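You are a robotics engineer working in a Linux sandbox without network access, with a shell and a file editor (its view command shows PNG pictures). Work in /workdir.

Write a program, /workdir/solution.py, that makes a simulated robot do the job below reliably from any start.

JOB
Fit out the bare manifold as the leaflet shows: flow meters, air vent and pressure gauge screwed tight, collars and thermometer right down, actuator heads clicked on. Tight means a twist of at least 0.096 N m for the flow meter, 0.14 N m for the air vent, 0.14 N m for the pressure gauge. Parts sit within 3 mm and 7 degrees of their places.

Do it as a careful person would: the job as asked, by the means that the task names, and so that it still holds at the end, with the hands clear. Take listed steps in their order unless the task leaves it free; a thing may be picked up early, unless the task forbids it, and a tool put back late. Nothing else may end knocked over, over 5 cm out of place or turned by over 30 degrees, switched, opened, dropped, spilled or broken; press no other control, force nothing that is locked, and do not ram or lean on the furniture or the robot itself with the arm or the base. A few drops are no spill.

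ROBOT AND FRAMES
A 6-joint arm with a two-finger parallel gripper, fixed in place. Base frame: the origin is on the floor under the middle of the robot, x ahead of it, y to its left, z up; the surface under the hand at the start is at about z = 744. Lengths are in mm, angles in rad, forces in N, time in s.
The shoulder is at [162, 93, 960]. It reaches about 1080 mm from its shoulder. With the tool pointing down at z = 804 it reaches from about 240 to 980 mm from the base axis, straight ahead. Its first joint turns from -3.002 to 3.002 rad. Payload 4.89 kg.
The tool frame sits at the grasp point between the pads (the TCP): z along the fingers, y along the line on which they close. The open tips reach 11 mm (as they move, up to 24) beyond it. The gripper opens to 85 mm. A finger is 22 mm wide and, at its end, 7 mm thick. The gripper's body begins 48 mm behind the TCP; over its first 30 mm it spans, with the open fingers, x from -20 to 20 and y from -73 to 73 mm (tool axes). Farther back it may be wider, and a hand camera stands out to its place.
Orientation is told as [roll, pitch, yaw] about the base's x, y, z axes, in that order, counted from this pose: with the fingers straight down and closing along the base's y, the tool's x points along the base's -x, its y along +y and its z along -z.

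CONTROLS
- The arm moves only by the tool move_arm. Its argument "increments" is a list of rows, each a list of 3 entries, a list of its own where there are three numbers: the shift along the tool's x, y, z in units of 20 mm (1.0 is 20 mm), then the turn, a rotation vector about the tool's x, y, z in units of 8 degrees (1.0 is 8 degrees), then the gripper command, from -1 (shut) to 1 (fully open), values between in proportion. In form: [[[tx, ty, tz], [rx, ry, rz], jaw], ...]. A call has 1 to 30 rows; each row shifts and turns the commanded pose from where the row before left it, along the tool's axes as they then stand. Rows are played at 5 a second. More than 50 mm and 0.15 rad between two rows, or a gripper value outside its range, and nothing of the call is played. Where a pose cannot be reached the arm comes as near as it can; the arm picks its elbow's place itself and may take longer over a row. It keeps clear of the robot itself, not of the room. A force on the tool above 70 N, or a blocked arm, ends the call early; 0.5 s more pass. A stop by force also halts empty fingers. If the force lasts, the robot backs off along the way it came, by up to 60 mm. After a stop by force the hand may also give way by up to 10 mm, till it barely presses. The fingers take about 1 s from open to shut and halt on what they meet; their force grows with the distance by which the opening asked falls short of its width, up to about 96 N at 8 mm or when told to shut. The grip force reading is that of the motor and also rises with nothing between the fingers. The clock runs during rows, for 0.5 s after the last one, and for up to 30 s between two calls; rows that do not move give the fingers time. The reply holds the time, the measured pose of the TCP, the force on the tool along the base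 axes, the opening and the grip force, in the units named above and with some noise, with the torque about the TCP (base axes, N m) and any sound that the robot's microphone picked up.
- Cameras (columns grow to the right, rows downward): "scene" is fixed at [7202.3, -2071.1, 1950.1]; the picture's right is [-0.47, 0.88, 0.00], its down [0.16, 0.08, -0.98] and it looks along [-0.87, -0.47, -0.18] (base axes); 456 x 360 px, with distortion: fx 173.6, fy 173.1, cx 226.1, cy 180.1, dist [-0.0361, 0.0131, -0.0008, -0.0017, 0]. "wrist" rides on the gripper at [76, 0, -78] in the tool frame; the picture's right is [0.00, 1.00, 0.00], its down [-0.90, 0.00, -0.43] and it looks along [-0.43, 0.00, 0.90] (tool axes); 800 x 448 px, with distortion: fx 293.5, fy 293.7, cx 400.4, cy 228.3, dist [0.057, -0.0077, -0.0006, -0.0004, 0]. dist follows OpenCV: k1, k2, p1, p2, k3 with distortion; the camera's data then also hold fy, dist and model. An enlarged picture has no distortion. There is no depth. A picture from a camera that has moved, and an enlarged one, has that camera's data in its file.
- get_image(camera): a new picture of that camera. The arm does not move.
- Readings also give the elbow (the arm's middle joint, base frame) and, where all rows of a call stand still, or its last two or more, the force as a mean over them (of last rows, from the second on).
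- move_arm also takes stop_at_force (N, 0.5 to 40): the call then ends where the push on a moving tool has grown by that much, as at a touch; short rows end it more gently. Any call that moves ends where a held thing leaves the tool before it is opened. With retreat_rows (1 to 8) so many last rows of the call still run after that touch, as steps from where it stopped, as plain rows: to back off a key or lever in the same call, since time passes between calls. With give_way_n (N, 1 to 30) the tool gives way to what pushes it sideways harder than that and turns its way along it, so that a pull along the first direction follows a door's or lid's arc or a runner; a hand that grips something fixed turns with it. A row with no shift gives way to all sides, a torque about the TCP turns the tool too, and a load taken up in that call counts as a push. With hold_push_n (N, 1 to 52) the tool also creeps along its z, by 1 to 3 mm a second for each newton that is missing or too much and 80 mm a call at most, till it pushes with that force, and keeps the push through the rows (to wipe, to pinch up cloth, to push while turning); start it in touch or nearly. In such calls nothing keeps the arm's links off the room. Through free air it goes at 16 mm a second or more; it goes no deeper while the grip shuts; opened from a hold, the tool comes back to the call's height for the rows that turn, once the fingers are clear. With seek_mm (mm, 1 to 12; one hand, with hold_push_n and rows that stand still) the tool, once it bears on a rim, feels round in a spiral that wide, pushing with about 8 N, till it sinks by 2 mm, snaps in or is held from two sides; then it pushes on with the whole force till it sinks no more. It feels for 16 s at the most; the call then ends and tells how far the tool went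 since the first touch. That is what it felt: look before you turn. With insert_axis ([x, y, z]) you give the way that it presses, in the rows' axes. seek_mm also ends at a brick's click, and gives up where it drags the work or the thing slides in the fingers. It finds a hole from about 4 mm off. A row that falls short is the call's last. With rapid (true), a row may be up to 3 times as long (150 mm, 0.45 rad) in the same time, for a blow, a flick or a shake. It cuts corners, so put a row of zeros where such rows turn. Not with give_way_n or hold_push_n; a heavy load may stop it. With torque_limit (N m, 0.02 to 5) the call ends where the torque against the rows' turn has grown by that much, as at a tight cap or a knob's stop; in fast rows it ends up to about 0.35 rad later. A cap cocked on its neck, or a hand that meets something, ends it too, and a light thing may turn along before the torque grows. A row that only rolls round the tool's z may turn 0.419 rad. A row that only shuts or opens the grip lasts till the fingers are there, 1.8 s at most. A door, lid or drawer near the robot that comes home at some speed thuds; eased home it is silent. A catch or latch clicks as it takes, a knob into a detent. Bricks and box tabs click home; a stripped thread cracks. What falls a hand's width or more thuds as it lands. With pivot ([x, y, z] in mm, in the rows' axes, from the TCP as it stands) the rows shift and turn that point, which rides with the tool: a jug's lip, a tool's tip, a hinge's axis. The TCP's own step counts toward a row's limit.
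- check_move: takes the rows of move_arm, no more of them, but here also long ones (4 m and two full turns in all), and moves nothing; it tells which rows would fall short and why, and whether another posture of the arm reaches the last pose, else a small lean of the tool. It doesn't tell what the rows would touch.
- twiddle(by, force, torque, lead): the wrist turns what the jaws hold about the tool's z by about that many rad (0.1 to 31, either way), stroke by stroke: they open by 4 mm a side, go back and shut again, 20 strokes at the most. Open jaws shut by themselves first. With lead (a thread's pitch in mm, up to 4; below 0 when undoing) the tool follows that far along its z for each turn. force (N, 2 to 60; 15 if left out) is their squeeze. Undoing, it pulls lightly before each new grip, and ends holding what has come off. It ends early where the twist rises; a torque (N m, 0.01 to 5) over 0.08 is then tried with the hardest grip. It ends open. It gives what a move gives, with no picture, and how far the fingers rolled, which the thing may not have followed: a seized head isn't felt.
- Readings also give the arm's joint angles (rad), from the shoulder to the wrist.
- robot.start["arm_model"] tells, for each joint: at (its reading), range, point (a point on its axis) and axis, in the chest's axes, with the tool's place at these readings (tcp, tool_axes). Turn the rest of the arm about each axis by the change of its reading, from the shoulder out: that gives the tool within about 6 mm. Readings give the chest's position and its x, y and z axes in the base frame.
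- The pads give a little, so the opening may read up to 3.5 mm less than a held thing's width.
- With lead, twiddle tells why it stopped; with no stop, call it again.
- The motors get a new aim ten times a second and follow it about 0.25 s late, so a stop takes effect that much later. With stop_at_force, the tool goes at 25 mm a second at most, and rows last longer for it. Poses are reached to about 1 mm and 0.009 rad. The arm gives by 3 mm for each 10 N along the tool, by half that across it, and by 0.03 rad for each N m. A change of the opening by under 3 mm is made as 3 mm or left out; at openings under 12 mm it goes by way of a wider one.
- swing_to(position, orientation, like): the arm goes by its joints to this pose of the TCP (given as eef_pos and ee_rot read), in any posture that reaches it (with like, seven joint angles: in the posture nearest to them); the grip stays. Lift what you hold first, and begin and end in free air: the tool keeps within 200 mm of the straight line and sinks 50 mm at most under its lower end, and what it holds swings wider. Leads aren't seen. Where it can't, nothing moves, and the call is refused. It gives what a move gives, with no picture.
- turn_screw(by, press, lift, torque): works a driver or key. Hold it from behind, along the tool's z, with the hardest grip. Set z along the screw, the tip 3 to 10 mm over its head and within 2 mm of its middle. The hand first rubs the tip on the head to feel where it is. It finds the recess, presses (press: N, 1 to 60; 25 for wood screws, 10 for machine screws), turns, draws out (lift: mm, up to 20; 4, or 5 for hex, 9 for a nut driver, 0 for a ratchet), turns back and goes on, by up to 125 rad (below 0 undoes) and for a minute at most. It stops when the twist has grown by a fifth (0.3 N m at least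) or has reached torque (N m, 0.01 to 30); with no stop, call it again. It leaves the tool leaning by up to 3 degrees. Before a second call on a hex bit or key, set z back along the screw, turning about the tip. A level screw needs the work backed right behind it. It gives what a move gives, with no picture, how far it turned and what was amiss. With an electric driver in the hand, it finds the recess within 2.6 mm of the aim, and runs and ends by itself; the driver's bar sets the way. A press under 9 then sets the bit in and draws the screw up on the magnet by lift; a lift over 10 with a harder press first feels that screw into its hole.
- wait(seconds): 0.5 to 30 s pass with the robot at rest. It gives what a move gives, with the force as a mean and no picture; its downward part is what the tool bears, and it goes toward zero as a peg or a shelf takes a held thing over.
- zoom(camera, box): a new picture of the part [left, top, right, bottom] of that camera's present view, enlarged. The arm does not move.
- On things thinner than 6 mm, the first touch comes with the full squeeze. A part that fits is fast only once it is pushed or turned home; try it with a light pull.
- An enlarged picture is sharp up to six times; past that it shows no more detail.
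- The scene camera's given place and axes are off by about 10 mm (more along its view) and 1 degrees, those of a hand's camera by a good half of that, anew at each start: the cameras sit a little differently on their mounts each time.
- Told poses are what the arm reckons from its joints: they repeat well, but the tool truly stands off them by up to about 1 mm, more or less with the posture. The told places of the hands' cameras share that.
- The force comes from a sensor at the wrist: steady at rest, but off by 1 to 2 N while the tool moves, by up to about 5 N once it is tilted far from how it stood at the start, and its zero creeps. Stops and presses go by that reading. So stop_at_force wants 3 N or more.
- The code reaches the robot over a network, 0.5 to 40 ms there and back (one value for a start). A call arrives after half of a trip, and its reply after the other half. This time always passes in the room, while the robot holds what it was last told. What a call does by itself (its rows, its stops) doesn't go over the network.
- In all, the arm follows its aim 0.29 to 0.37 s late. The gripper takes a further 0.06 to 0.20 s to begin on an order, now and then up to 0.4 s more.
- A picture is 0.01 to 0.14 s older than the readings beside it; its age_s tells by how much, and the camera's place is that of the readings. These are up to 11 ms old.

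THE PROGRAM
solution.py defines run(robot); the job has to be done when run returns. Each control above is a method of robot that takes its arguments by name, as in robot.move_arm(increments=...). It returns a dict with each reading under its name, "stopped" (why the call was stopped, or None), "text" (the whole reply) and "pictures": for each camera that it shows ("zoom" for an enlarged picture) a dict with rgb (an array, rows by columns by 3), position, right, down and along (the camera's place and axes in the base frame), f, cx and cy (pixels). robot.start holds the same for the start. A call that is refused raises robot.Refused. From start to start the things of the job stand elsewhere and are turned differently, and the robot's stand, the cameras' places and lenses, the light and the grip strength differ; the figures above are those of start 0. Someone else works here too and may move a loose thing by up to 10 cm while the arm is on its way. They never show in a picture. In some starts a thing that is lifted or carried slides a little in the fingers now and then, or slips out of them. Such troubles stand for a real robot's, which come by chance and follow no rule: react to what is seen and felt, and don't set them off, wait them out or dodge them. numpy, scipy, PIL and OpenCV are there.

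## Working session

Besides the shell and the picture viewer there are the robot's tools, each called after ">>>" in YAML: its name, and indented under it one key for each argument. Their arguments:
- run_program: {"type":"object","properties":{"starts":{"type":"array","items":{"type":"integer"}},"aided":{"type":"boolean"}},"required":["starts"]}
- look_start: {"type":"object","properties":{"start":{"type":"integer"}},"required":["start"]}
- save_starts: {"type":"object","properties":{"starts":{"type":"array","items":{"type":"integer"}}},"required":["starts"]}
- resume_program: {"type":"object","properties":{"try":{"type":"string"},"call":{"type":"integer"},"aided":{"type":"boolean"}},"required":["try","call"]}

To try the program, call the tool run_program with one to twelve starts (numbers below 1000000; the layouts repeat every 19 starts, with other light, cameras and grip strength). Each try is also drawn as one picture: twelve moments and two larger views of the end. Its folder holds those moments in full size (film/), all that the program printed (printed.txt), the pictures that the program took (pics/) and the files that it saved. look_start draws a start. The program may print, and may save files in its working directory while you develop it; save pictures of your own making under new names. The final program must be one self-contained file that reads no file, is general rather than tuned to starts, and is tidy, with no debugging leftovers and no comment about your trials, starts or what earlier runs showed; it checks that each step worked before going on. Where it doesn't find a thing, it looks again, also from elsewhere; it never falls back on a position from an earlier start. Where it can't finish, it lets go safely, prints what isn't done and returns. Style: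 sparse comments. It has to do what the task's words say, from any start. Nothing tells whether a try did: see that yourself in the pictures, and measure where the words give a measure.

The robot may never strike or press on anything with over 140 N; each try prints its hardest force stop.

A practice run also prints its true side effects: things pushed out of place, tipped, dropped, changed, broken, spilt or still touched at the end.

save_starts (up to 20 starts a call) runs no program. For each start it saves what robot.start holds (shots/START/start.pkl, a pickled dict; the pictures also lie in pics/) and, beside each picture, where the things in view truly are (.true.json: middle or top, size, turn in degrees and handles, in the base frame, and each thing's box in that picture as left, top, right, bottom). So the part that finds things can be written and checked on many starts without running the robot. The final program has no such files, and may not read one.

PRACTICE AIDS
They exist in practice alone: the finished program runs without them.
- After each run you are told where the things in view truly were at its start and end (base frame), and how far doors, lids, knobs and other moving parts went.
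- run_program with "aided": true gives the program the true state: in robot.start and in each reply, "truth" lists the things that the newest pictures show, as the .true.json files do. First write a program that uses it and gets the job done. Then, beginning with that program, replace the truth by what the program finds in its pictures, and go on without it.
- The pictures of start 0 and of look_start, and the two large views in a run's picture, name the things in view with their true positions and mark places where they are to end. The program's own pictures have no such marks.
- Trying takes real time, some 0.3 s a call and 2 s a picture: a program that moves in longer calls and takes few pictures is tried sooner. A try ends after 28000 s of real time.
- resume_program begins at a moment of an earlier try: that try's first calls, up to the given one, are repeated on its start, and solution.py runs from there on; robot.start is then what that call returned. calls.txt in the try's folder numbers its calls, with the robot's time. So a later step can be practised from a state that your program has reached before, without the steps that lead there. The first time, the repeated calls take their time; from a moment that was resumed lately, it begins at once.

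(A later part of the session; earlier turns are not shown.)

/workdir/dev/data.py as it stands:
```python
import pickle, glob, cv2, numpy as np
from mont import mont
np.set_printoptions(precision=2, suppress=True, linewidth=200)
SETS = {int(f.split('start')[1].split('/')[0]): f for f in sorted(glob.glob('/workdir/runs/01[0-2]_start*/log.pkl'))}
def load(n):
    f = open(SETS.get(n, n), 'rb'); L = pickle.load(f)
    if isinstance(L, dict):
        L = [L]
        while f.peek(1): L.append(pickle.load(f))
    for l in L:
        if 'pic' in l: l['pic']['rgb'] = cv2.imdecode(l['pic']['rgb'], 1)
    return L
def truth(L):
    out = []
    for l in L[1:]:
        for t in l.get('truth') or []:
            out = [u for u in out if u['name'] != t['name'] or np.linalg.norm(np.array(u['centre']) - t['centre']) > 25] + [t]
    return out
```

```bash
cd /workdir; cat src/c_shapes.py src/f_scene.py src/z_debug.py; cat lg; ls runs | tail -30
```

```text
# ---------------------------------------------------------------- shapes

# Log colour of each surface: red less blue, red less green, lightness; then their spreads.
COLOURS = dict(brass=(.72, .19, -.5, .25, .13, .4), white=(0, 0, 0, .15, .09, .42),
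               grey=(0, 0, -.6, .15, .09, .38), black=(0, 0, -1.3, .18, .1, .42),
               clear=(.03, .02, -.1, .16, .13, .4), red=(1.2, 1., -.8, .55, .4, .6),
               blue=(-.8, -.35, -.9, .4, .3, .5))


# What a shape shows from one side: weighted edges, weighted coloured patches, points just beside it.
Aspect = namedtuple('Aspect', 'points directions weights patches colours rarity beside')


class Shape:
    """A profile of (radius, height[, colour from here on]), turned about its axis."""

    def __init__(self, *profile):
        self.corners = np.array([p[:2] for p in profile], float)
        names = []
        for p in profile[:-1]:
            names.append(p[2] if len(p) > 2 else names[-1])
        self.names, self.colours = np.array(names), np.float32([COLOURS[n] for n in names])
        self.starts, self.sides = self.corners[:-1], np.diff(self.corners, axis=0)
        self.normals = unit(self.sides[:, ::-1] * [1, -1])
        self.offsets = (self.normals * self.starts).sum(1)
        self.radius, self.height = self.corners.max(0)
        self.aspects = {}

    def lowest(self, lean):
        """Height of the lowest point over the foot when the axis leans by this much."""
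        return (self.corners @ [-np.sin(lean), np.cos(lean)]).min()

    def hit(self, eye, points):
        """Where the rays through the points first meet the shape (1 at the point), and on which side."""
        d, (nr, nz) = points - eye, self.normals.T
        k, m = self.offsets - nz * eye[2], d[:, 2:] * nz
        a = nr ** 2 * (d[:, :2] ** 2).sum(1, keepdims=True) - m ** 2 + 1e-12
        b = nr ** 2 * (d[:, :2] @ eye[:2])[:, None] + k * m
        root = np.sqrt(np.maximum(b * b - a * (nr ** 2 * (eye[:2] @ eye[:2]) - k ** 2), 0))
        t = np.array([-b - root, -b + root]) / a
        r = np.hypot(eye[0] + t * d[:, :1], eye[1] + t * d[:, 1:2]) - self.starts[:, 0]
        z = eye[2] + t * d[:, 2:] - self.starts[:, 1]
        along = (r * self.sides[:, 0] + z * self.sides[:, 1]) / length(self.sides) ** 2
        t = np.where((abs(r * nr + z * nz) < .01) & (along >= 0) & (along <= 1), t, 9).min(0)
        return t.min(1), t.argmin(1)

    def lines(self, eye, step):
        """Points and directions of all rims and side outlines for an eye in the x-z plane."""
        points, directions = [], []
        for (r, z), side, (nr, nz), offset in zip(self.starts, self.sides, self.normals, self.offsets):
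            for a in np.linspace(0, 2 * np.pi, int(2 * np.pi * r / step), endpoint=False):
                points.append([r * np.cos(a), r * np.sin(a), z])
                directions.append([-np.sin(a), np.cos(a), 0])
            if abs(offset - nz * eye[2]) < abs(nr * eye[0]):
                c, count = (offset - nz * eye[2]) / (nr * eye[0]), round(length(side) / step)
                for s, i in product((-np.sqrt(1 - c * c), np.sqrt(1 - c * c)), range(count)):
                    ri, zi = (r, z) + side * (i + .5) / count
                    points.append([ri * c, ri * s, zi])
                    directions.append([side[0] * c, side[0] * s, side[1]])
        return np.array(points), unit(np.array(directions))

    def aspect(self, slant, distance):
        key = round(slant / (3 * DEG)), round(5 * np.log(max(distance, 50)))
        if key not in self.aspects:
            out, middle = heading(0, key[0] * 3 * DEG), UP * self.height / 2
            eye = middle + np.exp(key[1] / 5) * out
            points, directions = self.lines(eye, 2.5)
            across = np.cross(directions, unit(points - eye))
            (t1, s1), (t2, s2) = (self.hit(eye, points + k * unit(across)) for k in (-.3, .3))
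            depth = length(points - eye)
            sharp = (abs(t1 - t2) * depth > 5) | (self.names[s1] != self.names[s2])
            fold = 1 - (self.normals[s1] * self.normals[s2]).sum(1)
            weights = np.where(sharp, 1, .4 * np.minimum(fold, 1)) * length(across)
            seen = ((1 - self.hit(eye, points)[0]) * depth < .3) & (weights > .15)
            beside = (points + 3.5 * unit(across) * np.sign(t2 - t1)[:, None])[seen & sharp][::2]
            size = np.hypot(self.radius, self.height / 2)
            screen = middle + lattice([0, 0, 0], size, size / 9.5).reshape(-1, 3) @ frame(out, UP).T
            t, side = self.hit(eye, screen)
            patches, side = (eye + t[:, None] * (screen - eye))[t < 9], side[t < 9]
            rarity = (self.names[side] == self.names[side, None]).mean(0) ** -.5
            self.aspects[key] = Aspect(points[seen], directions[seen], weights[seen], patches,
                                       self.colours[side], rarity, beside[self.hit(eye, beside)[0] == 9])
        return self.aspects[key]

    @cached_property
    def skin(self):
        points = []
        for start, side in zip(self.starts, self.sides):
            for r, z in np.linspace(start, start + side, int(length(side) / 6) + 1, endpoint=False):
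                points += [r * heading(a) + z * UP
                           for a in np.linspace(0, 2 * np.pi, int(1.2 * r) + 1, endpoint=False)]
        return np.array(points)


@dataclass(eq=False)
class Body:
    shape: Shape
    foot: np.ndarray
    axis: np.ndarray
    scale: float
    score: float = 0.

    def at(self, height):
        return self.foot + self.axis * height * self.scale

    @property
    def middle(self):
        return self.at(self.shape.height / 2)

    @property
    def top(self):
        return self.at(self.shape.height)

    @property
    def waist(self):
        return self.at(np.mean(KINDS[self.shape].grip))

    @property
    def width(self):
        return 2 * self.shape.radius * self.scale

    @cached_property
    def skin(self):
        return self.foot + self.scale * self.shape.skin @ frame(self.axis, UP).T

    @cached_property
    def solids(self):
        axes = frame(self.axis, UP)
        return [(self.at(z + dz / 2), axes, self.scale * np.array([r + max(dr, 0), r, dz / 2]), True)
                for (r, z), (dr, dz) in zip(self.shape.starts, self.shape.sides) if dz > 2]

    def moved(self, shift, rotation=np.eye(3), about=0., grow=1.):
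        return replace(self, foot=about + grow * rotation @ (self.foot - about) + shift,
                       axis=rotation @ self.axis, scale=grow * self.scale)

    def seen_from(self, view):
        out = view.place - self.middle
        aspect = self.shape.aspect(angle(out, self.axis), length(out) / self.scale)
        axes = frame(self.axis, out).T
        points, patches, beside = (self.foot + self.scale * p @ axes
                                   for p in (aspect.points, aspect.patches, aspect.beside))
        return aspect._replace(points=points, patches=patches, beside=beside, directions=aspect.directions @ axes)


METER = Shape((0, 0, 'brass'), (7, 0), (7, 10.4), (12.6, 10.4), (12.6, 21.4), (10, 21.4, 'black'),
              (10, 33.3), (7.6, 33.3, 'clear'), (7.6, 67.5), (5.3, 70.6), (0, 70.6))
COLLAR = Shape((10.9, 1.2, 'red'), (11.8, 0), (14.7, 0), (14.7, 13.3), (11.6, 13.3), (10.9, 12.5), (10.9, 1.2))
VENT = Shape((0, 0, 'brass'), (6, 0), (6, 9.9), (9.2, 9.9), (9.2, 18), (15.4, 21.8), (15.4, 51.8),
             (16.5, 51.8), (16.5, 58), (4, 59.8, 'black'), (4, 68.6), (0, 68.6))
GAUGE = Shape((0, 0, 'brass'), (5, 0), (5, 9.9), (7, 9.9), (7, 20.3, 'black'), (20.1, 20.3), (20.1, 38.6),
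              (18.1, 40.2, 'white'), (0, 40.2))
THERMOMETER = Shape((0, 0, 'grey'), (2, 0), (3.45, 3.4), (3.45, 23.5), (16, 23.5), (16.8, 24.3),
                    (16.8, 35.4), (15.6, 36.4), (15.2, 36.4, 'white'), (0, 36.4))
HEAD = Shape((0, 12, 'black'), (15, 12), (15, 0, 'white'), (18.4, 0), (18.4, 1.2, 'grey'),
             (18.4, 8, 'white'), (19.7, 10.2), (19.7, 44.5), (17.1, 49.2), (7.9, 49.2, 'blue'),
             (7.9, 52.3), (7.1, 53), (0, 53))


def socket(outer, bore, height):
    return Shape((outer, -height, 'brass'), (outer, 0), (bore, 0), (bore, -height, 'black'), (0, -height))


METER_PORT, VENT_PORT = socket(12.2, 8, 11), socket(10.1, 6.5, 11.8)
GAUGE_PORT, POCKET = socket(8.7, 5.1, 11.6), socket(7.7, 3.9, 23.5)
VALVE = Shape((13.9, -9, 'brass'), (13.9, -1.2), (12.7, 0), (0, 0))

# The mouths on the manifold: x runs along the flow bar to its closed end, z up from the table.
MOUTHS = [(METER_PORT, -53, 0, 109.4), (METER_PORT, 0, 0, 109.4), (METER_PORT, 53, 0, 109.4),
          (VENT_PORT, 115.7, 0, 109.6), (GAUGE_PORT, 119.3, -96.3, 80.8), (POCKET, -110.4, 0, 123.2),
          (VALVE, -53, -96.3, 84.5), (VALVE, 0, -96.3, 84.5), (VALVE, 53, -96.3, 84.5)]
BARS = [(0, 83.5), (-96.3, 57.5)]


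@dataclass(eq=False)
class Kind:
    name: str
    mouths: tuple        # where on the manifold it belongs
    mark: tuple          # height and radius of a piece whose colour stands out from wood and brass
    rests: tuple         # leans, in degrees, at which it may be found
    lays: tuple          # leans at which it can be put down, the best first
    grip: tuple          # lower and upper end of the band that the pads take
    tips: tuple          # heights for the fingertips in a grip from straight above
    sunk: float          # how far below the mouth its foot ends
    entry: float         # how far below the mouth its foot is once it has found its way in
    stored: float = 0.   # height of its foot when it stands in a block
    twist: float = 0.    # N m that count as tight


KINDS = {
    METER: Kind('flow meter', (0, 1, 2), mark=(46, 8), rests=(0, 35, 72, 92, 110, 145), lays=(92, 60),
                grip=(10.4, 30), tips=(23.4, 13), sunk=9.2, entry=2.4, stored=19, twist=.096),
    COLLAR: Kind('collar', (0, 1, 2), mark=(9, 14), rests=(0, 45, 90), lays=(0, 50, 90),
                 grip=(0, 13.3), tips=(3, 5), sunk=-12.3, entry=-19),
    VENT: Kind('air vent', (3,), mark=(64.5, 4.5), rests=(0, 35, 68, 88, 108, 145), lays=(88, 60),
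               grip=(24, 51.8), tips=(36,), sunk=9.9, entry=2.4, stored=19, twist=.14),
    GAUGE: Kind('pressure gauge', (4,), mark=(30, 18), rests=(0, 52, 90, 135, 180), lays=(52, 90, 180),
                grip=(20.3, 38.6), tips=(20,), sunk=9.4, entry=2.4, stored=19, twist=.14),
    THERMOMETER: Kind('thermometer', (5,), mark=(29, 13), rests=(0, 35, 60, 92, 135, 180), lays=(60, 85, 95, 180),
                      grip=(24.3, 35.4), tips=(21, 26, 29.5), sunk=22.3, entry=6, stored=5.5),
    HEAD: Kind('actuator head', (7, 8, 6), mark=(26, 20), rests=(0, 55, 90, 125, 170), lays=(0, 90, 170),
               grip=(10.2, 44.5), tips=(20,), sunk=9, entry=-2.5)}
LEAD = 1.5                   # of the threads
HEAD_SHOULDER = (9.7, 49.2)  # radius and height at which the fingertips press a head on


# ---------------------------------------------------------------- what is on the table

class Scene:
    def __init__(self, mouths):
        self.mouths, self.scale = mouths, mouths[0].scale
        self.axes = turn(bearing(mouths[3].foot - mouths[0].foot) * UP)
        self.origin = mouths[1].foot - self.scale * MOUTHS[1][3] * UP
        self.table = self.origin[2]
        self.board = self.box((-172, -148, -20), (172, 54, 18))
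        self.pipework = [mouth.solids[0] for mouth in mouths]
        for y, z in BARS:
            self.pipework.append(self.box((-167, y - 15, z - 15), (141, y + 15, z + 15)))
            self.pipework += [self.box((x - 7, y - 18, 18), (x + 7, y + 18, z + 18)) for x in (-83, 83)]
            self.pipework += [self.box((x - 10, y - 10, z - 37), (x + 10, y + 10, z)) for x in (-53, 0, 53)]
        self.fixtures = [self.board] + self.pipework
        self.stand, self.blocks, self.loose, self.fitted = [], {}, [], []

    def at(self, *place):
        return self.origin + self.scale * self.axes @ place

    def box(self, low, high):
        return self.at(*np.add(low, high) / 2), self.axes, self.scale * np.subtract(high, low) / 2, False

    def find_stand(self, points):
        """The leaflet: a sheet full of print that leans back by about 30 degrees on a prop."""
        height = points[:, 2] - self.table
        points = points[(height > 8) & (height < 320) & (length(points - self.origin) < 550)
                        & (distance(points, self.fixtures) > 15)]
        if len(points) < 20:
            return
        trios = points[np.random.default_rng(0).integers(len(points), size=(3, 3000))]
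        normals = unit(np.cross(trios[1] - trios[0], trios[2] - trios[0]))
        within = abs(normals @ points.T - (normals * trios[0]).sum(1)[:, None]) < 3
        within &= (abs(abs(normals[:, 2]) - .5) < .08)[:, None]
        best = within.sum(1).argmax()
        axes = frame(normals[best] * np.sign(normals[best, 2]), UP)
        away = axes[:, 1] * np.sign(trios[0, best] @ axes[:, 1])
        sheet = np.array(sorted(points[within[best]], key=away.dot)).reshape(-1, 3)
        sheet = max(np.split(sheet, 1 + np.flatnonzero(np.diff(sheet @ away) > 50)), key=len)
        if len(sheet) < 15:
            return
        base = sheet[0] + 200 * away - axes[:, 0] * (sheet[0, 2] - self.table) / axes[2, 0]
        level = frame(UP, axes[:, 0])
        self.stand = [(base + 160 * axes[:, 0], axes, np.array([165, 240, 4]), False),
                      (base + 175 * level[:, 0], level, np.array([30, 240, 280]), False)]

    def seat(self, shape, mouth):
        return Body(shape, self.mouths[mouth].at(-KINDS[shape].sunk), UP, self.scale)

    def solids(self, skip=None):
        parts = [solid for b in self.loose + self.fitted if b is not skip for solid in b.solids]
        return self.fixtures + self.stand + list(self.blocks.values()) + parts

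    def screens(self):
        """Corners of boxes that hide what lies on the board."""
        return [corners(solid) for solid in self.pipework + [s for b in self.fitted for s in b.solids]]

    def screens_before(self, point, eye):
        """Corners of boxes round the fitted parts that are nearer to the eye than the point is."""
        return [corners(solid) for b in self.fitted for solid in b.solids
                if 0 < (solid[0] - eye) @ unit(point - eye) < length(point - eye) - 25]

    def over_board(self, body):
        return distance([np.r_[body.middle[:2], self.table]], [self.board])[0] < 25

    def hidden(self, body, eye):
        """The share of the body that the pipework hides from the eye."""
        rays = body.skin[::9] + np.arange(20, 170, 8)[:, None, None] * unit(eye - body.middle)
        return (distance(rays.reshape(-1, 3), self.pipework) < 0).reshape(len(rays), -1).any(0).mean()

    def ground(self, grid):
        """The points let down onto the table, the board or a block."""
        grid = np.array(grid)
        grid[..., 2] = self.table
        for middle, axes, half, _ in [self.board, *self.blocks.values()]:
            grid[(abs((grid - middle) @ axes) < half)[..., :2].all(-1), 2] = middle[2] + half[2]
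        return grid

    def lacking(self, shape):
        return len(KINDS[shape].mouths) - sum(b.shape is shape for b in self.loose + self.fitted)

    def admit(self, guesses):
        """Takes the best guesses that leave each other room."""
        for body in sorted(guesses, key=lambda b: -b.score):
            others = self.fixtures + [s for b in self.loose + self.fitted for s in b.solids]
            core = (body.skin + body.middle) / 2
            if body.score > .2 and self.lacking(body.shape) and distance(core, others).min() > 2:
                self.loose.append(body)
        self.place_blocks()

    def place_blocks(self):
        """The blocks lie under the parts that stand in them, and clear of those that lie beside them."""
        stored = {shape: [b.foot for b in self.loose if b.shape is shape and b.axis[2] > .98
                          and abs(b.foot[2] - self.table - KINDS[shape].stored * self.scale) < 4]
                  for shape in (METER, GAUGE, VENT)}
        if len(stored[METER]) == 3:
            a, b = max(combinations(stored[METER], 2), key=lambda pair: length(pair[0] - pair[1]))
            self.blocks.setdefault(METER, self.block((a + b) / 2, b))
        if stored[GAUGE] and stored[VENT]:
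            self.blocks.setdefault(GAUGE, self.block(stored[GAUGE][0], stored[VENT][0]))
        for block, body in product(self.blocks.values(), self.loose):
            middle, across = block[0], block[1][:, 1]
            if body.score > .4 and body.axis[2] < .9 and body.skin[:, 2].min() < self.table + 4:
                middle += across * np.sign((body.middle - middle) @ across) * min(distance(body.skin, [block]).min(), 0)

    def block(self, middle, toward):
        return (np.r_[middle[:2], self.table], frame(UP, toward - middle),
                self.scale * np.array([101, 21.5, 29]), False)




# ================= development logging
import pickle, time, traceback
np.set_printoptions(precision=1, suppress=True, linewidth=220)
cv2.setNumThreads(1)
_LOG = open('log.txt', 'w'); _PICS = []; _PK = open('log.pkl', 'wb'); _S = dict(n=0, truth=[], f=None)
def say(*a):
    f = _S['f']
    print('%4d %6.1f' % (_S['n'], f.arm.reading['clock'] if f else 0), *a, file=_LOG, flush=True)
def _d(x):
    if isinstance(x, Body):
        s = '<%s %s lean %.0f az %.0f s%.2f' % (KINDS[x.shape].name.split()[-1] if x.shape in KINDS else 'mouth', x.middle, angle(x.axis, UP) / DEG, bearing(x.axis) / DEG, x.score)
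        T = [t for t in _S['truth'] if x.shape in KINDS and t['name'].endswith(KINDS[x.shape].name)]
        if T and x.score:
            t = min(T, key=lambda t: length(t['centre'] - x.middle)); s += ' err %s tilt %s' % (x.middle - t['centre'], t['tilt'])
        return s + '>'
    if isinstance(x, Shape): return KINDS[x].name
    if isinstance(x, Pose): return '(%s tilt %.0f roll %.0f)' % (x.place, x.tilt / DEG, x.roll / DEG)
    if isinstance(x, View): return 'V%d' % x.no
    if isinstance(x, (list, tuple)): return '[' + ' '.join(_d(y) for y in x) + ']'
    if isinstance(x, float): return '%.2f' % x
    return str(x).replace('\n', '')
def _wrap(owner, name, args=True):
    fn = getattr(owner, name) if owner else globals()[name]
    def w(*a, **k):
        t = time.process_time(); sh = _d(a[1:] if owner else a[:1]) if args else ''
        if name in 'survey search pick lay_down bring enter press_head push_home fit_part recover withdraw'.split(): say('>', name, sh)
        if name == 'fit_part': _S['part'] = sh
        try: r = fn(*a, **k)
        except Exception as e:
            say('!!', name, e)
            if not hasattr(e, 'told') and (str(e), _S.get('part')) != _S.get('err'): e.told = 1; _S['err'] = str(e), _S.get('part'); print(_S['n'], name, str(e)[:44])
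            raise
        if r is not None and name not in ('bring', 'look_at_held') or name == 'seen_over': say('<', name, _d(r), 'cpu %.1f' % (time.process_time() - t))
        return r
    setattr(owner, name, w) if owner else globals().__setitem__(name, w)
for _n in 'survey search inspect pick look_at_held lay_down bring enter screw_in stroke push_home press_head seen_over finish fit_part recover withdraw'.split():
    if hasattr(Fitter, _n): _wrap(Fitter, _n, _n in ('search', 'inspect', 'fit_part'))
_wrap(None, 'find_in_hand', False)
_admit = Scene.admit
def admit(self, g):
    _admit(self, g)
    for b in self.loose: say('   ', _d(b))
Scene.admit = admit
_view = Fitter.view
def view(self, pic, scr):
    v = _view(self, pic, scr); v.no = len(_PICS); q = dict(pic); q['rgb'] = cv2.imencode('.png', pic['rgb'])[1]
    h = self.held
    _PICS.append(0); pickle.dump(dict(name='', pic=q, p=self.arm.pose.place, R=self.arm.pose.axes, gap=self.arm.gap, truth=_S['last'], call=_S['n'], held=h and (KINDS[h.shape].name, h.foot, h.axis)), _PK); _PK.flush()
    say('  pic', v.no)
    return v
Fitter.view = view
class _Robot:
    def __init__(s, r): s.r = r; s.start = r.start; s.Refused = r.Refused
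    def __getattr__(s, name):
        def call(**k):
            r = getattr(s.r, name)(**k); _S['n'] += 1
            if name in ('zoom', 'get_image'):
                _S['last'] = r.get('truth')
                for t in r.get('truth') or []:
                    _S['truth'] = [u for u in _S['truth'] if u['name'] != t['name'] or length(np.array(u['centre']) - t['centre']) > 25] + [t]
            if name == 'move_arm':
                extra = [l.replace('the force on the tool changed by as much as was asked', 'FORCE').replace('the torque grew by the amount asked', 'TORQUE').split('; the command')[0][:110] for l in r['text'].split('\n') if not l.startswith(('clock', 'eef_pos', 'ee_rot', 'contact_force:', 'torque', 'finger_gap', 'grasp_force', 'joint', 'elbow', 'chest', 'mean'))]
                say('      mv', len(k['increments']), *['%s=%.2g' % (a[:6], b) for a, b in k.items() if np.isscalar(b)], r['eef_pos'], 'q6 %.2f' % r['joint angles'][-1], 'F', np.array(r['contact_force']) - _S['f'].arm.force_zero, 'Tz', r['torque'][2], 'gap', r['finger_gap'], round(r['grasp_force']), *extra)
            if name == 'check_move' and r.get('would fall short'): say('      short', str(r['would fall short'])[:150])
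            return r
        return call
_init = Fitter.__init__
def init(self, robot):
    _init(self, robot); _S['f'] = self
Fitter.__init__ = init
_run = run
def run(robot):
    try: _run(_Robot(robot))
    except Exception: say(traceback.format_exc()); print(traceback.format_exc()[-300:])
    f = _S['f']; sc = f.scene
    if sc: pickle.dump(dict(cam=f.camera.__dict__, o=sc.origin, A=sc.axes, s=sc.scale, stand=sc.stand), open('cal.pkl', 'wb'))
    import resource
    print('fitted', len(sc.fitted) if sc else None, 'cpu', round(time.process_time()), 'MB', resource.getrusage(0).ru_maxrss // 1024)
#!/bin/bash
# lg RUN FROM TO [pattern to drop]
awk -v a=$2 -v b=$3 '$1+0>=a && $1+0<=b' /workdir/runs/$1*/log.txt | grep -v -E "${4:-XXXX}" | sed -e 's/stopped in row/SIR/; s/  */ /g; s/\[ /[/g; s/ cpu .*//; s/stops so far.* N//' | cut -c1-170
020_start62
020_start63
020_start64
020_start65
020_start66
020_start67
020_start68
021_start57
022_start42
023_start42
024_start38
024_start40
024_start43
024_start44
024_start47
024_start54
024_start56
024_start59
025_start57
025_start69
025_start70
025_start71
025_start72
025_start73
025_start74
025_start75
025_start76
025_start77
025_start78
025_start79
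```

```bash
cd /workdir; cat dev/lib.py dev/ed.py dev/slips.py; cat dev/t16.py; ls dev
```

```text
import glob
import os

from data import *
exec(compile(''.join(open(f).read() for f in sorted(glob.glob('/workdir/src/[a-y]_*.py'))), '/tmp/all.py', 'exec'))
open('/tmp/all.py','w').write(''.join(open(f).read() for f in sorted(glob.glob('/workdir/src/[a-y]_*.py'))))
def mkview(l, cam):
    return View(l['pic'], cam, l['p'] + np.array([list(product(*b.T)) for b in finger_boxes(l.get('gap', 85))]) @ l['R'].T)
def draw(view, bodies, crop=None, size=None, mask=False):
    im = view.rgb.copy()
    if mask: im[view.blind > 0, 1] = 160
    M = np.float32([[1, 0, 0], [0, 1, 0]])
    if crop is not None:
        c = view.project(crop[0]); k = size / 2 / (crop[1] * view.focal[0] / length(crop[0] - view.place))
        M = np.float32([[-k, 0, size / 2 + k * c[0]], [0, -k, size / 2 + k * c[1]]])
        im = cv2.warpAffine(im, M, (size, size), flags=cv2.INTER_CUBIC)
    for b in bodies:
        P, T, w = b.seen_from(view)[:3]
        for q, ww in zip(view.project(P) @ M[:, :2].T + M[:, 2], w):
            cv2.circle(im, tuple(np.round(q * 8).astype(int)), 5, (0, 255, 255) if ww > .45 else (255, 0, 255), -1, cv2.LINE_AA, 3)
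    return im
NAMES={'flow meter':METER,'locking collar':COLLAR,'air vent':VENT,'pressure gauge':GAUGE,'dial thermometer':THERMOMETER,'actuator head':HEAD}
SHORT={METER:'M',COLLAR:'C',VENT:'V',GAUGE:'G',THERMOMETER:'T',HEAD:'H'}
def setup(n):
    L=load(n); r=pickle.load(open('/workdir/dev/cal.pkl','rb'))[n]; cam=Camera(); cam.__dict__.update(r['cam']); return L,cam,r
def mkscene(r):
    return Scene([Body(sh,r['o']+r['s']*r['A']@pl,UP,r['s']) for sh,*pl in MOUTHS])

BYNAME={k.name:s for s,k in KINDS.items()}
def tryload(name):
    d=glob.glob('/workdir/runs/'+name)[-1]; L=load(d+'/log.pkl'); r=pickle.load(open(d+'/cal.pkl','rb')); cam=Camera(); cam.__dict__.update(r['cam'])
    sc=mkscene(r); sc.stand=r['stand']; return L,cam,sc
def heldbody(l,s):
    n,f,a=l['held']; return Pose(l['p'],l['R']).carries(Body(BYNAME[n],f,a,s))
def handset(kind=None):
    for name,i,l,c,s in pickle.load(open('/workdir/dev/hand.pkl','rb')):
        if kind in (None,BYNAME[l['held'][0]]):
            cam=Camera(); cam.__dict__.update(c); l['pic']['rgb']=cv2.imdecode(l['pic']['rgb'],1)
            yield name[-2:]+':%d'%i,mkview(l,cam),heldbody(l,s),l['R']
STEPS=[(s,i) for s,k in KINDS.items() for i in k.mouths]
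def logged(run,call):
    out=[]
    for line in open(glob.glob('/workdir/runs/'+run)[-1]+'/log.txt'):
        m=re.match(r' *(\d+) +[\d.]+ +<(\w+) \[(.*?)\] lean (\S+) az (\S+) s(\S+)',line)
        if m and call is None: call=int(m[1])
        if m and int(m[1])==call and m.groups()[1:] not in out: out.append(m.groups()[1:])
    return out
def tobody(g,s):
    sh=[k for k in KINDS if KINDS[k].name.endswith(g[0])][0]; ax=heading(float(g[3])*DEG,float(g[2])*DEG)
    return Body(sh,np.array(g[1].split(),float)-ax*s*sh.height/2,ax,s,float(g[4].strip('>')))
def withblocks(run):
    L,cam,sc=tryload(run); sc.admit([tobody(g,sc.scale) for g in logged(run,None)]); return L,cam,sc
def sub(f,a,b):
    s=open('/workdir/src/'+f).read(); assert s.count(a)==1,(f,a,s.count(a)); open('/workdir/src/'+f,'w').write(s.replace(a,b))
def between(f,a,b,new):
    s=open('/workdir/src/'+f).read(); i=s.index(a); j=s.index(b,i) if b else len(s); open('/workdir/src/'+f,'w').write(s[:i]+new+s[j:])
import re,glob,sys,numpy as np
np.set_printoptions(precision=1,suppress=True)
vec=lambda s:np.array(re.split('[ ,]+',s.strip()),float)
rows=[]
for f in sorted(glob.glob('/workdir/runs/0*/log.txt')):
    run=f.split('/')[3]
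    if int(run[:3])<14: continue
    Ls=open(f).read().split('\n'); body=None
    for i,l in enumerate(Ls):
        m=re.search(r'inspect \[<(\w+) \[(.*?)\] lean (\d+) az (\S+)',l)
        if m: body=m; st=0; continue
        if body and 'stop_a=7' in l and st==0:
            g=re.search(r'mv 1 \[(.*?)\].*gap (\S+) (\d+)',Ls[i+1]); st=1
            if not g or float(g[2])<3 or int(g[3])<5: continue
            t0=float(Ls[i+2].split()[1]); out=''
            for k in Ls[i+2:]:
                if 'left the tool' in k and ' mv ' in k: out='SLIP %s call+%d t+%.0f'%(re.search(r'row \d+',k)[0],int(k.split()[0])-int(Ls[i+1].split()[0]),float(k.split()[1])-t0); break
                if '> enter' in k or 'TD' in k or 'DROP' in k or 'stop_a=4' in k: out='td' if 'TD' in k or 'DROP' in k else 'ok'; break
            rows.append((run,int(l.split()[0]),body[1],int(body[3]),vec(g[1])-vec(body[2]),float(g[2]),int(g[3]),out))
from collections import Counter
print(Counter((r[2],r[7][:4]) for r in rows))
for r in rows:
    if 'SLIP' in r[7]: print(*r, 'dist %.1f'%np.linalg.norm(r[4]))
d=[np.linalg.norm(r[4]) for r in rows if r[2]=='head' and r[7]=='ok']; print(np.percentile(d,[5,25,50,75,95]))
from lib import *
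steps=[(s,i) for s,k in KINDS.items() for i in k.mouths]
C=pickle.load(open('cal.pkl','rb'))
print(len(hand_points(30)[0]))
for n,r in list(C.items())[:19]:
    out=[]
    for k,(shape,idx) in enumerate(steps):
        sc=mkscene(r); sc.fitted=[sc.seat(*s) for s in steps[:k]]; P=Planner(None,sc); tg=sc.seat(shape,idx)
        if 'pts' in r: sc.find_stand(r['pts'])
        held=holds(shape,sc.scale)[0][1]
        if KINDS[shape].twist:
            try: out.append('%s%.0f'%(SHORT[shape],P.sweep(Pose(tg.foot,pointing(bearing(tg.foot))).bringing(held,tg),tg.width+8)[1]/DEG))
            except Setback: out.append('X')
        else: out.append('%s:%d'%(SHORT[shape],len(list(P.placings(held,tg,tg.width+6)))))
    print(n,round(sc.scale,2),len(sc.stand),*out)
print(r.keys())
base.py
cal.pkl
cal0.py
data.py
e.py
ed.py
ent.py
gt.pkl
hand.pkl
lib.py
meas.py
mkhand.py
mont.py
prof.py
slips.py
t1.py
t10.py
t11.py
t12.py
t13.py
t14.py
t15.py
t16.py
t17.py
t18.py
t19.py
t2.py
t20.py
t21.py
t3.py
t4.py
t5.py
t6.py
t7.py
t8.py
t9.py
x0.npy
zooms.py
```

```bash
cd /workdir; ./lg 025_start57 490 552 'pic '; echo ------; ./lg 025_start69 195 290 'pic '
```

```text
 490 713.6 mv 14 [385.6, -431.1, 862.8] q6 -2.80 F [-4.9 0.5 -1. ] Tz 0.0 gap 49.0 0
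 491 717.1 mv 2 [385.6, -431.2, 862.9] q6 -2.79 F [-4.6 0.7 -1. ] Tz 0.0 gap 49.0 0
 492 718.1 mv 1 [387.0, -431.3, 863.6] q6 -2.80 F [-1.4 0.1 -1.1] Tz 0.0 gap 40.1 42
 493 720.0 mv 14 torque=0.17 [387.2, -430.8, 862.1] q6 2.79 F [4.4 0.4 2.4] Tz 0.01 gap 40.1 42
 493 723.8 < stroke 0.01
 494 723.8 mv 1 [387.3, -430.8, 862.1] q6 2.80 F [-3. 0.2 0.1] Tz 0.01 gap 49.0 0
 495 725.3 mv 14 [385.2, -430.3, 861.6] q6 -2.80 F [-3.8 0.6 0.4] Tz -0.01 gap 49.0 0
 496 728.8 mv 2 [385.2, -430.3, 861.6] q6 -2.79 F [-3.7 0.3 -0.1] Tz -0.01 gap 48.3 0
 497 729.9 mv 1 [386.7, -430.3, 862.3] q6 -2.79 F [0.3 2.8 0.1] Tz -0.03 gap 40.1 42
 498 731.7 mv 9 torque=0.17 [386.8, -430.8, 861.3] q6 0.53 F [-0.6 -2.2 1.7] Tz 0.03 gap 40.1 42
 499 734.1 mv 19 torque=0.17 [386.5, -430.6, 860.9] q6 2.06 F [-2.9 -2.7 -0.2] Tz -0.25 gap 40.1 42 SIR 14: TORQUE
 500 737.6 mv 1 [386.5, -430.6, 860.9] q6 2.09 F [-4. -2.7 0.1] Tz 0.25 gap 40.1 42
 500 738.4 < stroke 0.28
 501 738.4 mv 1 [386.5, -430.6, 860.9] q6 2.09 F [-3.8 -2.6 -0.2] Tz 0.0 gap 49.0 0
 502 739.5 mv 13 [386.4, -430.6, 860.9] q6 -2.81 F [-4.4 -2.5 -0.2] Tz -0.03 gap 49.0 0
 503 742.8 mv 2 [385.7, -431.3, 860.4] q6 -2.81 F [-3.9 -2.3 0.1] Tz -0.01 gap 49.0 0
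 504 743.9 mv 1 [386.9, -431.3, 860.7] q6 -2.81 F [-0.8 -3. -0.2] Tz -0.01 gap 40.5 41
 505 745.9 mv 30 torque=0.17 [386.9, -431.2, 860.7] q6 -2.79 F [-2.4 1.2 0.2] Tz -0.25 gap 40.1 41 SIR 2: TORQUE
 506 746.8 mv 1 [386.9, -431.2, 860.7] q6 -2.75 F [-3.4 0.6 -0.2] Tz 0.25 gap 40.1 41
 507 747.6 mv 1 [386.9, -431.2, 860.7] q6 -2.71 F [-3.9 0.5 -0.2] Tz 0.45 gap 40.1 41
 507 748.4 < stroke 0.46
 507 748.4 < screw_in True
 508 748.4 mv 1 [386.9, -431.2, 860.7] q6 -2.69 F [-3.5 0.9 -0.1] Tz -0.01 gap 46.9 0
 510 750.1 mv 8 [386.7, -431.7, 925.4] q6 -2.69 F [-3.2 0.5 -0.3] Tz -0.03 gap 46.9 0
 510 752.4 < finish True
 512 753.4 < seen_over 1.69
 512 753.4 > fit_part [thermometer 5]
 514 753.4 mv 29 [270.2, -448.1, 920.8] q6 0.37 F [-4.7 0.1 0.3] Tz 0.06 gap 46.9 0
 518 761.0 mv 11 [302.6, -466.7, 916.6] q6 -0.81 F [-3.1 0.4 0. ] Tz 0.0 gap 46.9 0
 520 765.0 < inspect [<thermometer [269.6 -448.8 761.9] lean 94 az 148 s0.52> [V70 V71]]
 520 765.0 > pick 
 522 765.0 mv 6 [227.0, -422.3, 817.8] q6 -1.20 F [-5.8 0.7 -1.3] Tz 0.13 gap 50.0 0
 525 769.4 mv 15 stop_a=7 [253.3, -438.7, 772.4] q6 -1.11 F [-6. 0.7 -1.1] Tz 0.13 gap 50.0 0
 526 773.1 mv 1 [253.2, -438.7, 772.5] q6 -1.11 F [-6.1 0.8 -0.8] Tz 0.12 gap 33.3 42
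 527 774.5 mv 6 [253.4, -438.4, 811.9] q6 -1.11 F [-5.8 0.7 -1.5] Tz 0.12 gap 33.3 42
 527 776.4 < pick True
 527 776.4 > bring 
 529 776.4 mv 28 [620.3, -320.0, 918.7] q6 -0.32 F [-4.9 2.7 -2.6] Tz 0.28 gap 33.3 42
 531 783.8 < find_in_hand <thermometer [607.6 -320.9 899.5] lean 2 az 2 s0.71>
 533 783.8 mv 2 [622.0, -319.7, 919.6] q6 -0.34 F [-4.7 2.4 -2.7] Tz 0.24 gap 33.3 42
 535 786.1 < find_in_hand <thermometer [609.3 -320.9 900.4] lean 1 az 10 s0.73>
 535 786.1 > enter 
 536 786.1 mv 23 stop_a=5 [622.7, -319.4, 904.1] q6 -0.34 F [1.1 -0.2 0.7] Tz 0.24 gap 33.3 42 SIR 12: FORCE
 537 789.2 mv 2 [623.0, -319.7, 903.8] q6 -0.34 F [4. 1.5 4.6] Tz 0.26 gap 33.3 42
 538 790.3 mv 2 [623.0, -319.3, 903.3] q6 -0.34 F [3.4 0.4 4.2] Tz 0.24 gap 33.3 42
 539 791.3 mv 4 hold_p=9 seek_m=2 [623.9, -319.1, 882.5] q6 -0.33 F [0.4 0.3 0.1] Tz 0.33 gap 33.3 42 the tool went since the first touch: [0.7, -0.1, -20.4] SIR 4: it sa
 539 794.9 > push_home 
 540 794.9 mv 2 [623.9, -319.1, 882.5] q6 -0.33 F [-0.8 -0.1 5.6] Tz 0.29 gap 33.3 42
 541 795.9 mv 3 [623.8, -319.0, 882.6] q6 -0.33 F [4.1 -1.2 16.7] Tz 0.31 gap 33.3 42
 542 797.2 mv 3 [623.9, -319.0, 882.5] q6 -0.33 F [-0.7 -0.1 8.6] Tz 0.29 gap 33.3 42
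 543 798.4 mv 2 [623.9, -319.0, 882.5] q6 -0.33 F [-0.5 0.1 6.3] Tz 0.31 gap 33.3 42
 544 799.4 mv 1 [623.9, -319.1, 882.5] q6 -0.33 F [0. -0.3 0.3] Tz 0.29 gap 40.5 0
 546 800.9 mv 8 [649.4, -318.6, 931.4] q6 -0.32 F [-0.5 -0.3 0.2] Tz 0.28 gap 40.5 0
 546 803.2 < finish True
 548 804.2 < seen_over -3.19
 548 804.2 > fit_part [actuator head 7]
 548 804.2 !! inspect no place to look at the part from
 548 804.2 > recover 
 549 804.2 mv 1 [649.4, -318.6, 931.4] q6 -0.32 F [-0.4 -0.5 0.1] Tz 0.26 gap 40.5 0
 549 807.5 !! inspect no place to look at the part from
 549 807.5 > recover 
 550 807.5 mv 1 [649.4, -318.6, 931.4] q6 -0.32 F [-0.6 -0.1 0.1] Tz 0.31 gap 40.5 0
 550 810.6 !! inspect no place to look at the part from
 550 810.6 > recover 
 551 810.6 mv 1 [649.4, -318.6, 931.4] q6 -0.32 F [-0.4 -0.5 0. ] Tz 0.26 gap 40.5 0
 551 813.8 !! inspect no place to look at the part from
 551 813.8 > recover 
 552 813.8 mv 1 [649.4, -318.6, 931.4] q6 -0.32 F [-0.4 -0.6 0.1] Tz 0.25 gap 40.5 0
 552 816.9 !! inspect no place to look at the part from
 552 816.9 > recover 
------
 197 311.3 mv 15 stop_a=7 [533.5, -80.0, 816.7] q6 -0.04 F [1.5 -0.6 1.4] Tz 0.01 gap 41.6 0
 198 315.1 mv 1 [533.5, -80.1, 816.7] q6 -0.04 F [1.1 -0.6 1. ] Tz 0.01 gap 20.0 76
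 199 316.8 mv 5 [533.1, -79.9, 856.9] q6 -0.04 F [0.6 -1.2 0.1] Tz 0.0 gap 20.0 76
 199 318.6 < pick True
 199 318.6 > bring 
 201 318.6 mv 27 [418.1, -443.0, 921.4] q6 -2.79 F [0.7 -0.1 0.6] Tz 0.01 gap 20.0 76
 203 325.8 < find_in_hand <meter [418.5 -444. 908.1] lean 2 az -85 s0.51>
 205 325.8 mv 24 [418.5, -445.7, 923.2] q6 0.18 F [1.4 -0.4 0. ] Tz 0.02 gap 20.0 76
 207 332.6 < find_in_hand <meter [418. -443.7 908.3] lean 1 az 117 s0.55>
 207 332.6 > enter 
 208 332.6 mv 15 stop_a=5 [417.9, -445.4, 910.0] q6 0.18 F [-2.2 2.3 -0.5] Tz 0.01 gap 20.0 76 SIR 9: FORCE
 209 335.0 mv 3 [418.0, -445.7, 909.5] q6 0.18 F [-1. -0.1 0.1] Tz -0.01 gap 20.0 75
 210 336.4 mv 3 [418.0, -445.4, 908.9] q6 0.18 F [-1.1 0.1 5. ] Tz 0.0 gap 20.0 76
 211 337.7 mv 4 hold_p=9 seek_m=2 [416.6, -443.9, 908.6] q6 0.15 F [-3.2 -1.8 8.5] Tz 0.0 gap 20.0 76 the tool went since the first touch: [-1.7, 1.2, -0.3]
 212 354.6 mv 7 stop_a=5 [416.6, -443.9, 908.3] q6 0.14 F [-0.7 -0.1 -0.1] Tz 0.0 gap 20.0 76 SIR 3: FORCE
 213 355.8 mv 3 [416.7, -444.0, 908.2] q6 0.14 F [-3.1 -1.9 6.6] Tz 0.0 gap 20.0 76
 214 357.1 mv 2 [416.6, -444.1, 908.3] q6 0.14 F [-0.7 -0.4 9.7] Tz 0.01 gap 20.0 76
 215 358.2 mv 4 hold_p=9 seek_m=4 [415.7, -445.3, 908.6] q6 0.13 F [0.5 0.8 1.4] Tz 0.01 gap 20.0 76 the tool went since the first touch: [-0.7, -0.9, 0.1] SIR 4: it sank
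 216 364.0 mv 7 stop_a=5 [415.7, -445.2, 908.6] q6 0.13 F [-0.3 -0.1 1.2] Tz 0.02 gap 20.0 76 SIR 3: FORCE
 217 365.2 mv 3 [415.7, -445.2, 908.5] q6 0.13 F [-0.8 0.7 5.5] Tz 0.02 gap 20.0 76
 218 366.5 mv 2 [415.8, -445.3, 908.5] q6 0.13 F [-1. 1.9 10. ] Tz 0.01 gap 20.0 76
 219 367.6 mv 4 hold_p=9 seek_m=4 [415.7, -443.4, 908.5] q6 0.13 F [0. -0.1 2.2] Tz 0.0 gap 20.0 76 the tool went since the first touch: [-0.2, 1.9, 0.3] SIR 4: it sank a
 219 373.5 !! enter the part does not go in
 219 373.5 > recover 
 220 373.5 mv 5 [415.5, -443.7, 933.1] q6 0.13 F [-0.5 0.1 -0.1] Tz 0.0 gap 20.0 76
 220 375.2 > bring 
 222 375.2 mv 2 [418.9, -445.0, 924.0] q6 0.18 F [-0.1 0.9 0.1] Tz 0.02 gap 20.0 76
 224 377.4 < find_in_hand <meter [418.3 -442.9 909.5] lean 2 az 112 s0.37>
 224 377.4 > enter 
 225 377.4 mv 15 stop_a=5 [418.9, -445.1, 911.4] q6 0.18 F [-0.4 1.2 -0.2] Tz 0.01 gap 20.0 76 SIR 9: FORCE
 226 379.9 mv 3 [418.8, -445.0, 909.5] q6 0.18 F [-0.8 -0.4 0.2] Tz 0.01 gap 20.0 76
 227 381.2 mv 3 [417.6, -444.9, 908.3] q6 0.18 F [-3.3 2.6 4.6] Tz 0.01 gap 20.0 76
 228 382.6 mv 4 hold_p=9 seek_m=2 [417.5, -444.7, 908.2] q6 0.18 F [0.5 -0.9 0.5] Tz 0.01 gap 20.0 75 the tool went since the first touch: [-0.1, 0.2, -0.1] SIR 4: it san
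 229 390.8 mv 7 stop_a=5 [417.5, -444.7, 908.2] q6 0.18 F [0. -1.4 0.8] Tz 0.01 gap 20.0 76 SIR 4: FORCE
 230 392.1 mv 3 [417.5, -444.7, 908.2] q6 0.18 F [-0.6 -0.1 7.8] Tz 0.01 gap 20.0 75
 231 393.4 mv 2 [417.5, -444.7, 908.2] q6 0.18 F [-0.4 -0.4 7.5] Tz 0.01 gap 20.0 76
 232 394.5 mv 4 hold_p=9 seek_m=4 [417.4, -444.6, 908.2] q6 0.18 F [0.8 -1.4 0.4] Tz 0.01 gap 20.0 76 the tool went since the first touch: [-0.1, 0.1, 0.0] SIR 4: it sank
 233 400.0 mv 7 stop_a=5 [417.4, -444.6, 908.2] q6 0.18 F [-0.3 -1.1 0.9] Tz 0.0 gap 20.0 76 SIR 4: FORCE
 234 401.3 mv 3 [417.4, -444.6, 908.2] q6 0.18 F [-1.2 0.3 7.7] Tz 0.01 gap 20.0 76
 235 402.6 mv 2 [417.4, -444.6, 908.2] q6 0.18 F [-1.2 0.3 7.5] Tz 0.01 gap 20.0 76
 236 403.7 mv 4 hold_p=9 seek_m=4 [417.3, -444.4, 908.1] q6 0.18 F [0.9 -1.6 0.4] Tz 0.01 gap 20.0 76 the tool went since the first touch: [-0.1, 0.2, -0.1] SIR 4: it san
 236 409.2 !! enter the part does not go in
 236 409.2 > recover 
 237 409.2 mv 5 [417.5, -444.5, 933.1] q6 0.18 F [-0.4 -1.3 -0.7] Tz 0.0 gap 20.0 75
 237 410.9 > lay_down 
 239 410.9 mv 30 [624.8, -129.0, 989.2] q6 -1.19 F [-2. -1.7 -0.6] Tz 0.2 gap 20.0 76
 240 418.0 mv 11 [640.2, -106.6, 803.2] q6 -1.29 F [-1.4 -1.3 -0.7] Tz 0.14 gap 20.0 76
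 241 420.9 mv 15 stop_a=4 [640.7, -106.9, 782.0] q6 -1.29 F [-1.3 -1.2 0.9] Tz 0.17 gap 20.0 76 SIR 14: FORCE
 242 424.2 mv 1 [640.7, -106.9, 782.0] q6 -1.29 F [-1.6 -1.2 0.2] Tz 0.17 gap 31.5 0
 244 425.6 mv 8 [650.7, -50.1, 812.4] q6 -1.12 F [-0.8 -1.6 0.1] Tz 0.04 gap 31.5 0
 246 427.9 mv 26 [638.9, -118.1, 931.7] q6 0.41 F [-0.2 -0.7 -0.5] Tz 0.03 gap 31.5 0
 250 434.9 mv 11 [673.4, -103.6, 927.1] q6 -0.79 F [-0.6 -0.8 0.7] Tz 0.0 gap 31.5 0
 252 438.9 < inspect [<meter [639.3 -113.6 760.6] lean 94 az 80 s0.61> [V32 V33]]
 252 438.9 > pick 
 254 438.9 mv 14 [646.4, -73.6, 805.6] q6 -1.31 F [-1.1 -1.9 -0.1] Tz 0.08 gap 41.6 0
 257 446.2 mv 15 stop_a=7 [638.1, -116.9, 773.6] q6 -1.41 F [-1. -1.1 -1. ] Tz 0.08 gap 41.6 0
 258 450.0 mv 1 [638.2, -117.1, 773.6] q6 -1.41 F [-0.8 -0.8 -0.7] Tz 0.07 gap 28.1 75
 259 451.5 mv 6 [638.1, -117.2, 813.9] q6 -1.41 F [-1.5 -1.4 -1.4] Tz 0.1 gap 28.1 75
 259 453.4 < pick True
 259 453.4 > bring 
 261 453.4 mv 30 [405.5, -423.0, 940.6] q6 -0.43 F [-1.9 0. -1.9] Tz 0.14 gap 28.1 75
 262 460.2 mv 5 [409.1, -434.2, 905.5] q6 -0.35 F [-2.5 0.1 -1.1] Tz 0.19 gap 28.1 76
 264 463.0 < find_in_hand <meter [417.3 -443.2 911.1] lean 1 az -39 s0.45>
 264 463.0 > enter 
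 265 463.0 mv 15 stop_a=5 [408.7, -434.2, 885.4] q6 -0.35 F [1. 0.5 0.6] Tz 0.11 gap 28.1 76 SIR 13: FORCE
 266 466.4 mv 1 [409.8, -434.9, 885.4] q6 -0.35 F [0.5 0.2 0.7] Tz 0.15 gap 33.1 0
 267 467.5 mv 1 [409.8, -434.9, 885.4] q6 -0.35 F [0.6 0. 0.4] Tz 0.14 gap 33.1 0
 269 468.4 mv 8 [380.9, -404.3, 935.2] q6 -0.40 F [1.7 0.3 0. ] Tz 0.04 gap 33.1 0
 271 470.8 mv 26 [418.2, -444.2, 972.3] q6 -2.79 F [2.7 -0.7 1.5] Tz 0.01 gap 33.1 0
 272 476.7 mv 9 [418.1, -444.0, 901.8] q6 -2.79 F [2.4 -0.1 2.5] Tz 0.02 gap 33.1 0
 273 479.2 mv 1 [417.7, -444.1, 902.2] q6 -2.79 F [-0.4 -0.3 3.3] Tz 0.02 gap 20.5 76
 274 480.8 mv 5 torque=0.12 [417.2, -443.7, 901.7] q6 -0.87 F [-1.5 2. -1. ] Tz 0.04 gap 20.5 76
 274 482.6 < stroke 0.02
 275 482.6 mv 1 [417.2, -443.7, 901.7] q6 -0.87 F [3. -0.3 -1.5] Tz 0.03 gap 33.1 0
 276 484.4 mv 5 [418.3, -444.0, 901.6] q6 -2.79 F [2.2 -0.1 -1.5] Tz 0.0 gap 33.1 0
 277 486.1 mv 2 [418.3, -444.0, 901.6] q6 -2.79 F [2.5 -0.4 -1.3] Tz 0.0 gap 33.1 0
 278 487.2 mv 1 [417.4, -444.1, 901.4] q6 -2.79 F [0. -1.3 -1.7] Tz 0.01 gap 20.5 76
 279 488.9 mv 5 torque=0.12 [416.9, -443.6, 901.0] q6 -0.88 F [-1.1 2.6 0.5] Tz 0.03 gap 20.5 76
 279 490.6 < stroke 0.02
 280 490.6 mv 1 [416.9, -443.6, 901.0] q6 -0.87 F [3.3 0.7 0.2] Tz 0.02 gap 34.0 0
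 281 492.2 mv 5 [418.4, -443.9, 900.9] q6 -2.79 F [3.1 1.2 -0.6] Tz 0.0 gap 34.0 0
 282 494.0 mv 2 [418.4, -443.9, 900.8] q6 -2.79 F [3. 1.6 -0.4] Tz 0.0 gap 34.0 0
 283 495.1 mv 1 [417.5, -444.2, 901.0] q6 -2.79 F [0.3 0.4 0.5] Tz -0.01 gap 20.5 75
 284 496.7 mv 5 torque=0.12 [417.1, -443.7, 900.6] q6 -0.88 F [-2. 2.4 0.3] Tz 0.03 gap 20.5 76
 284 498.4 < stroke 0.04
 285 498.4 mv 1 [417.3, -443.5, 900.6] q6 -0.88 F [2.8 -0.1 0.2] Tz 0.01 gap 33.6 0
 286 500.1 mv 5 [418.3, -444.1, 900.7] q6 -2.79 F [2. 0.7 -0.3] Tz 0.01 gap 33.6 0
 287 502.0 mv 2 [418.3, -444.1, 900.7] q6 -2.79 F [1.8 0.4 -0.4] Tz 0.0 gap 33.6 0
 288 503.1 mv 1 [417.6, -444.0, 900.5] q6 -2.79 F [-0.4 0.3 -0.2] Tz 0.02 gap 20.0 76
 289 504.8 mv 5 torque=0.12 [417.0, -443.7, 900.2] q6 -0.87 F [-0.8 0. -0.4] Tz 0.02 gap 20.0 76
 289 506.5 < stroke 0.00
 290 506.5 mv 1 [418.4, -444.0, 900.1] q6 -0.87 F [2.1 0.5 -0.4] Tz 0.02 gap 33.6 0
```

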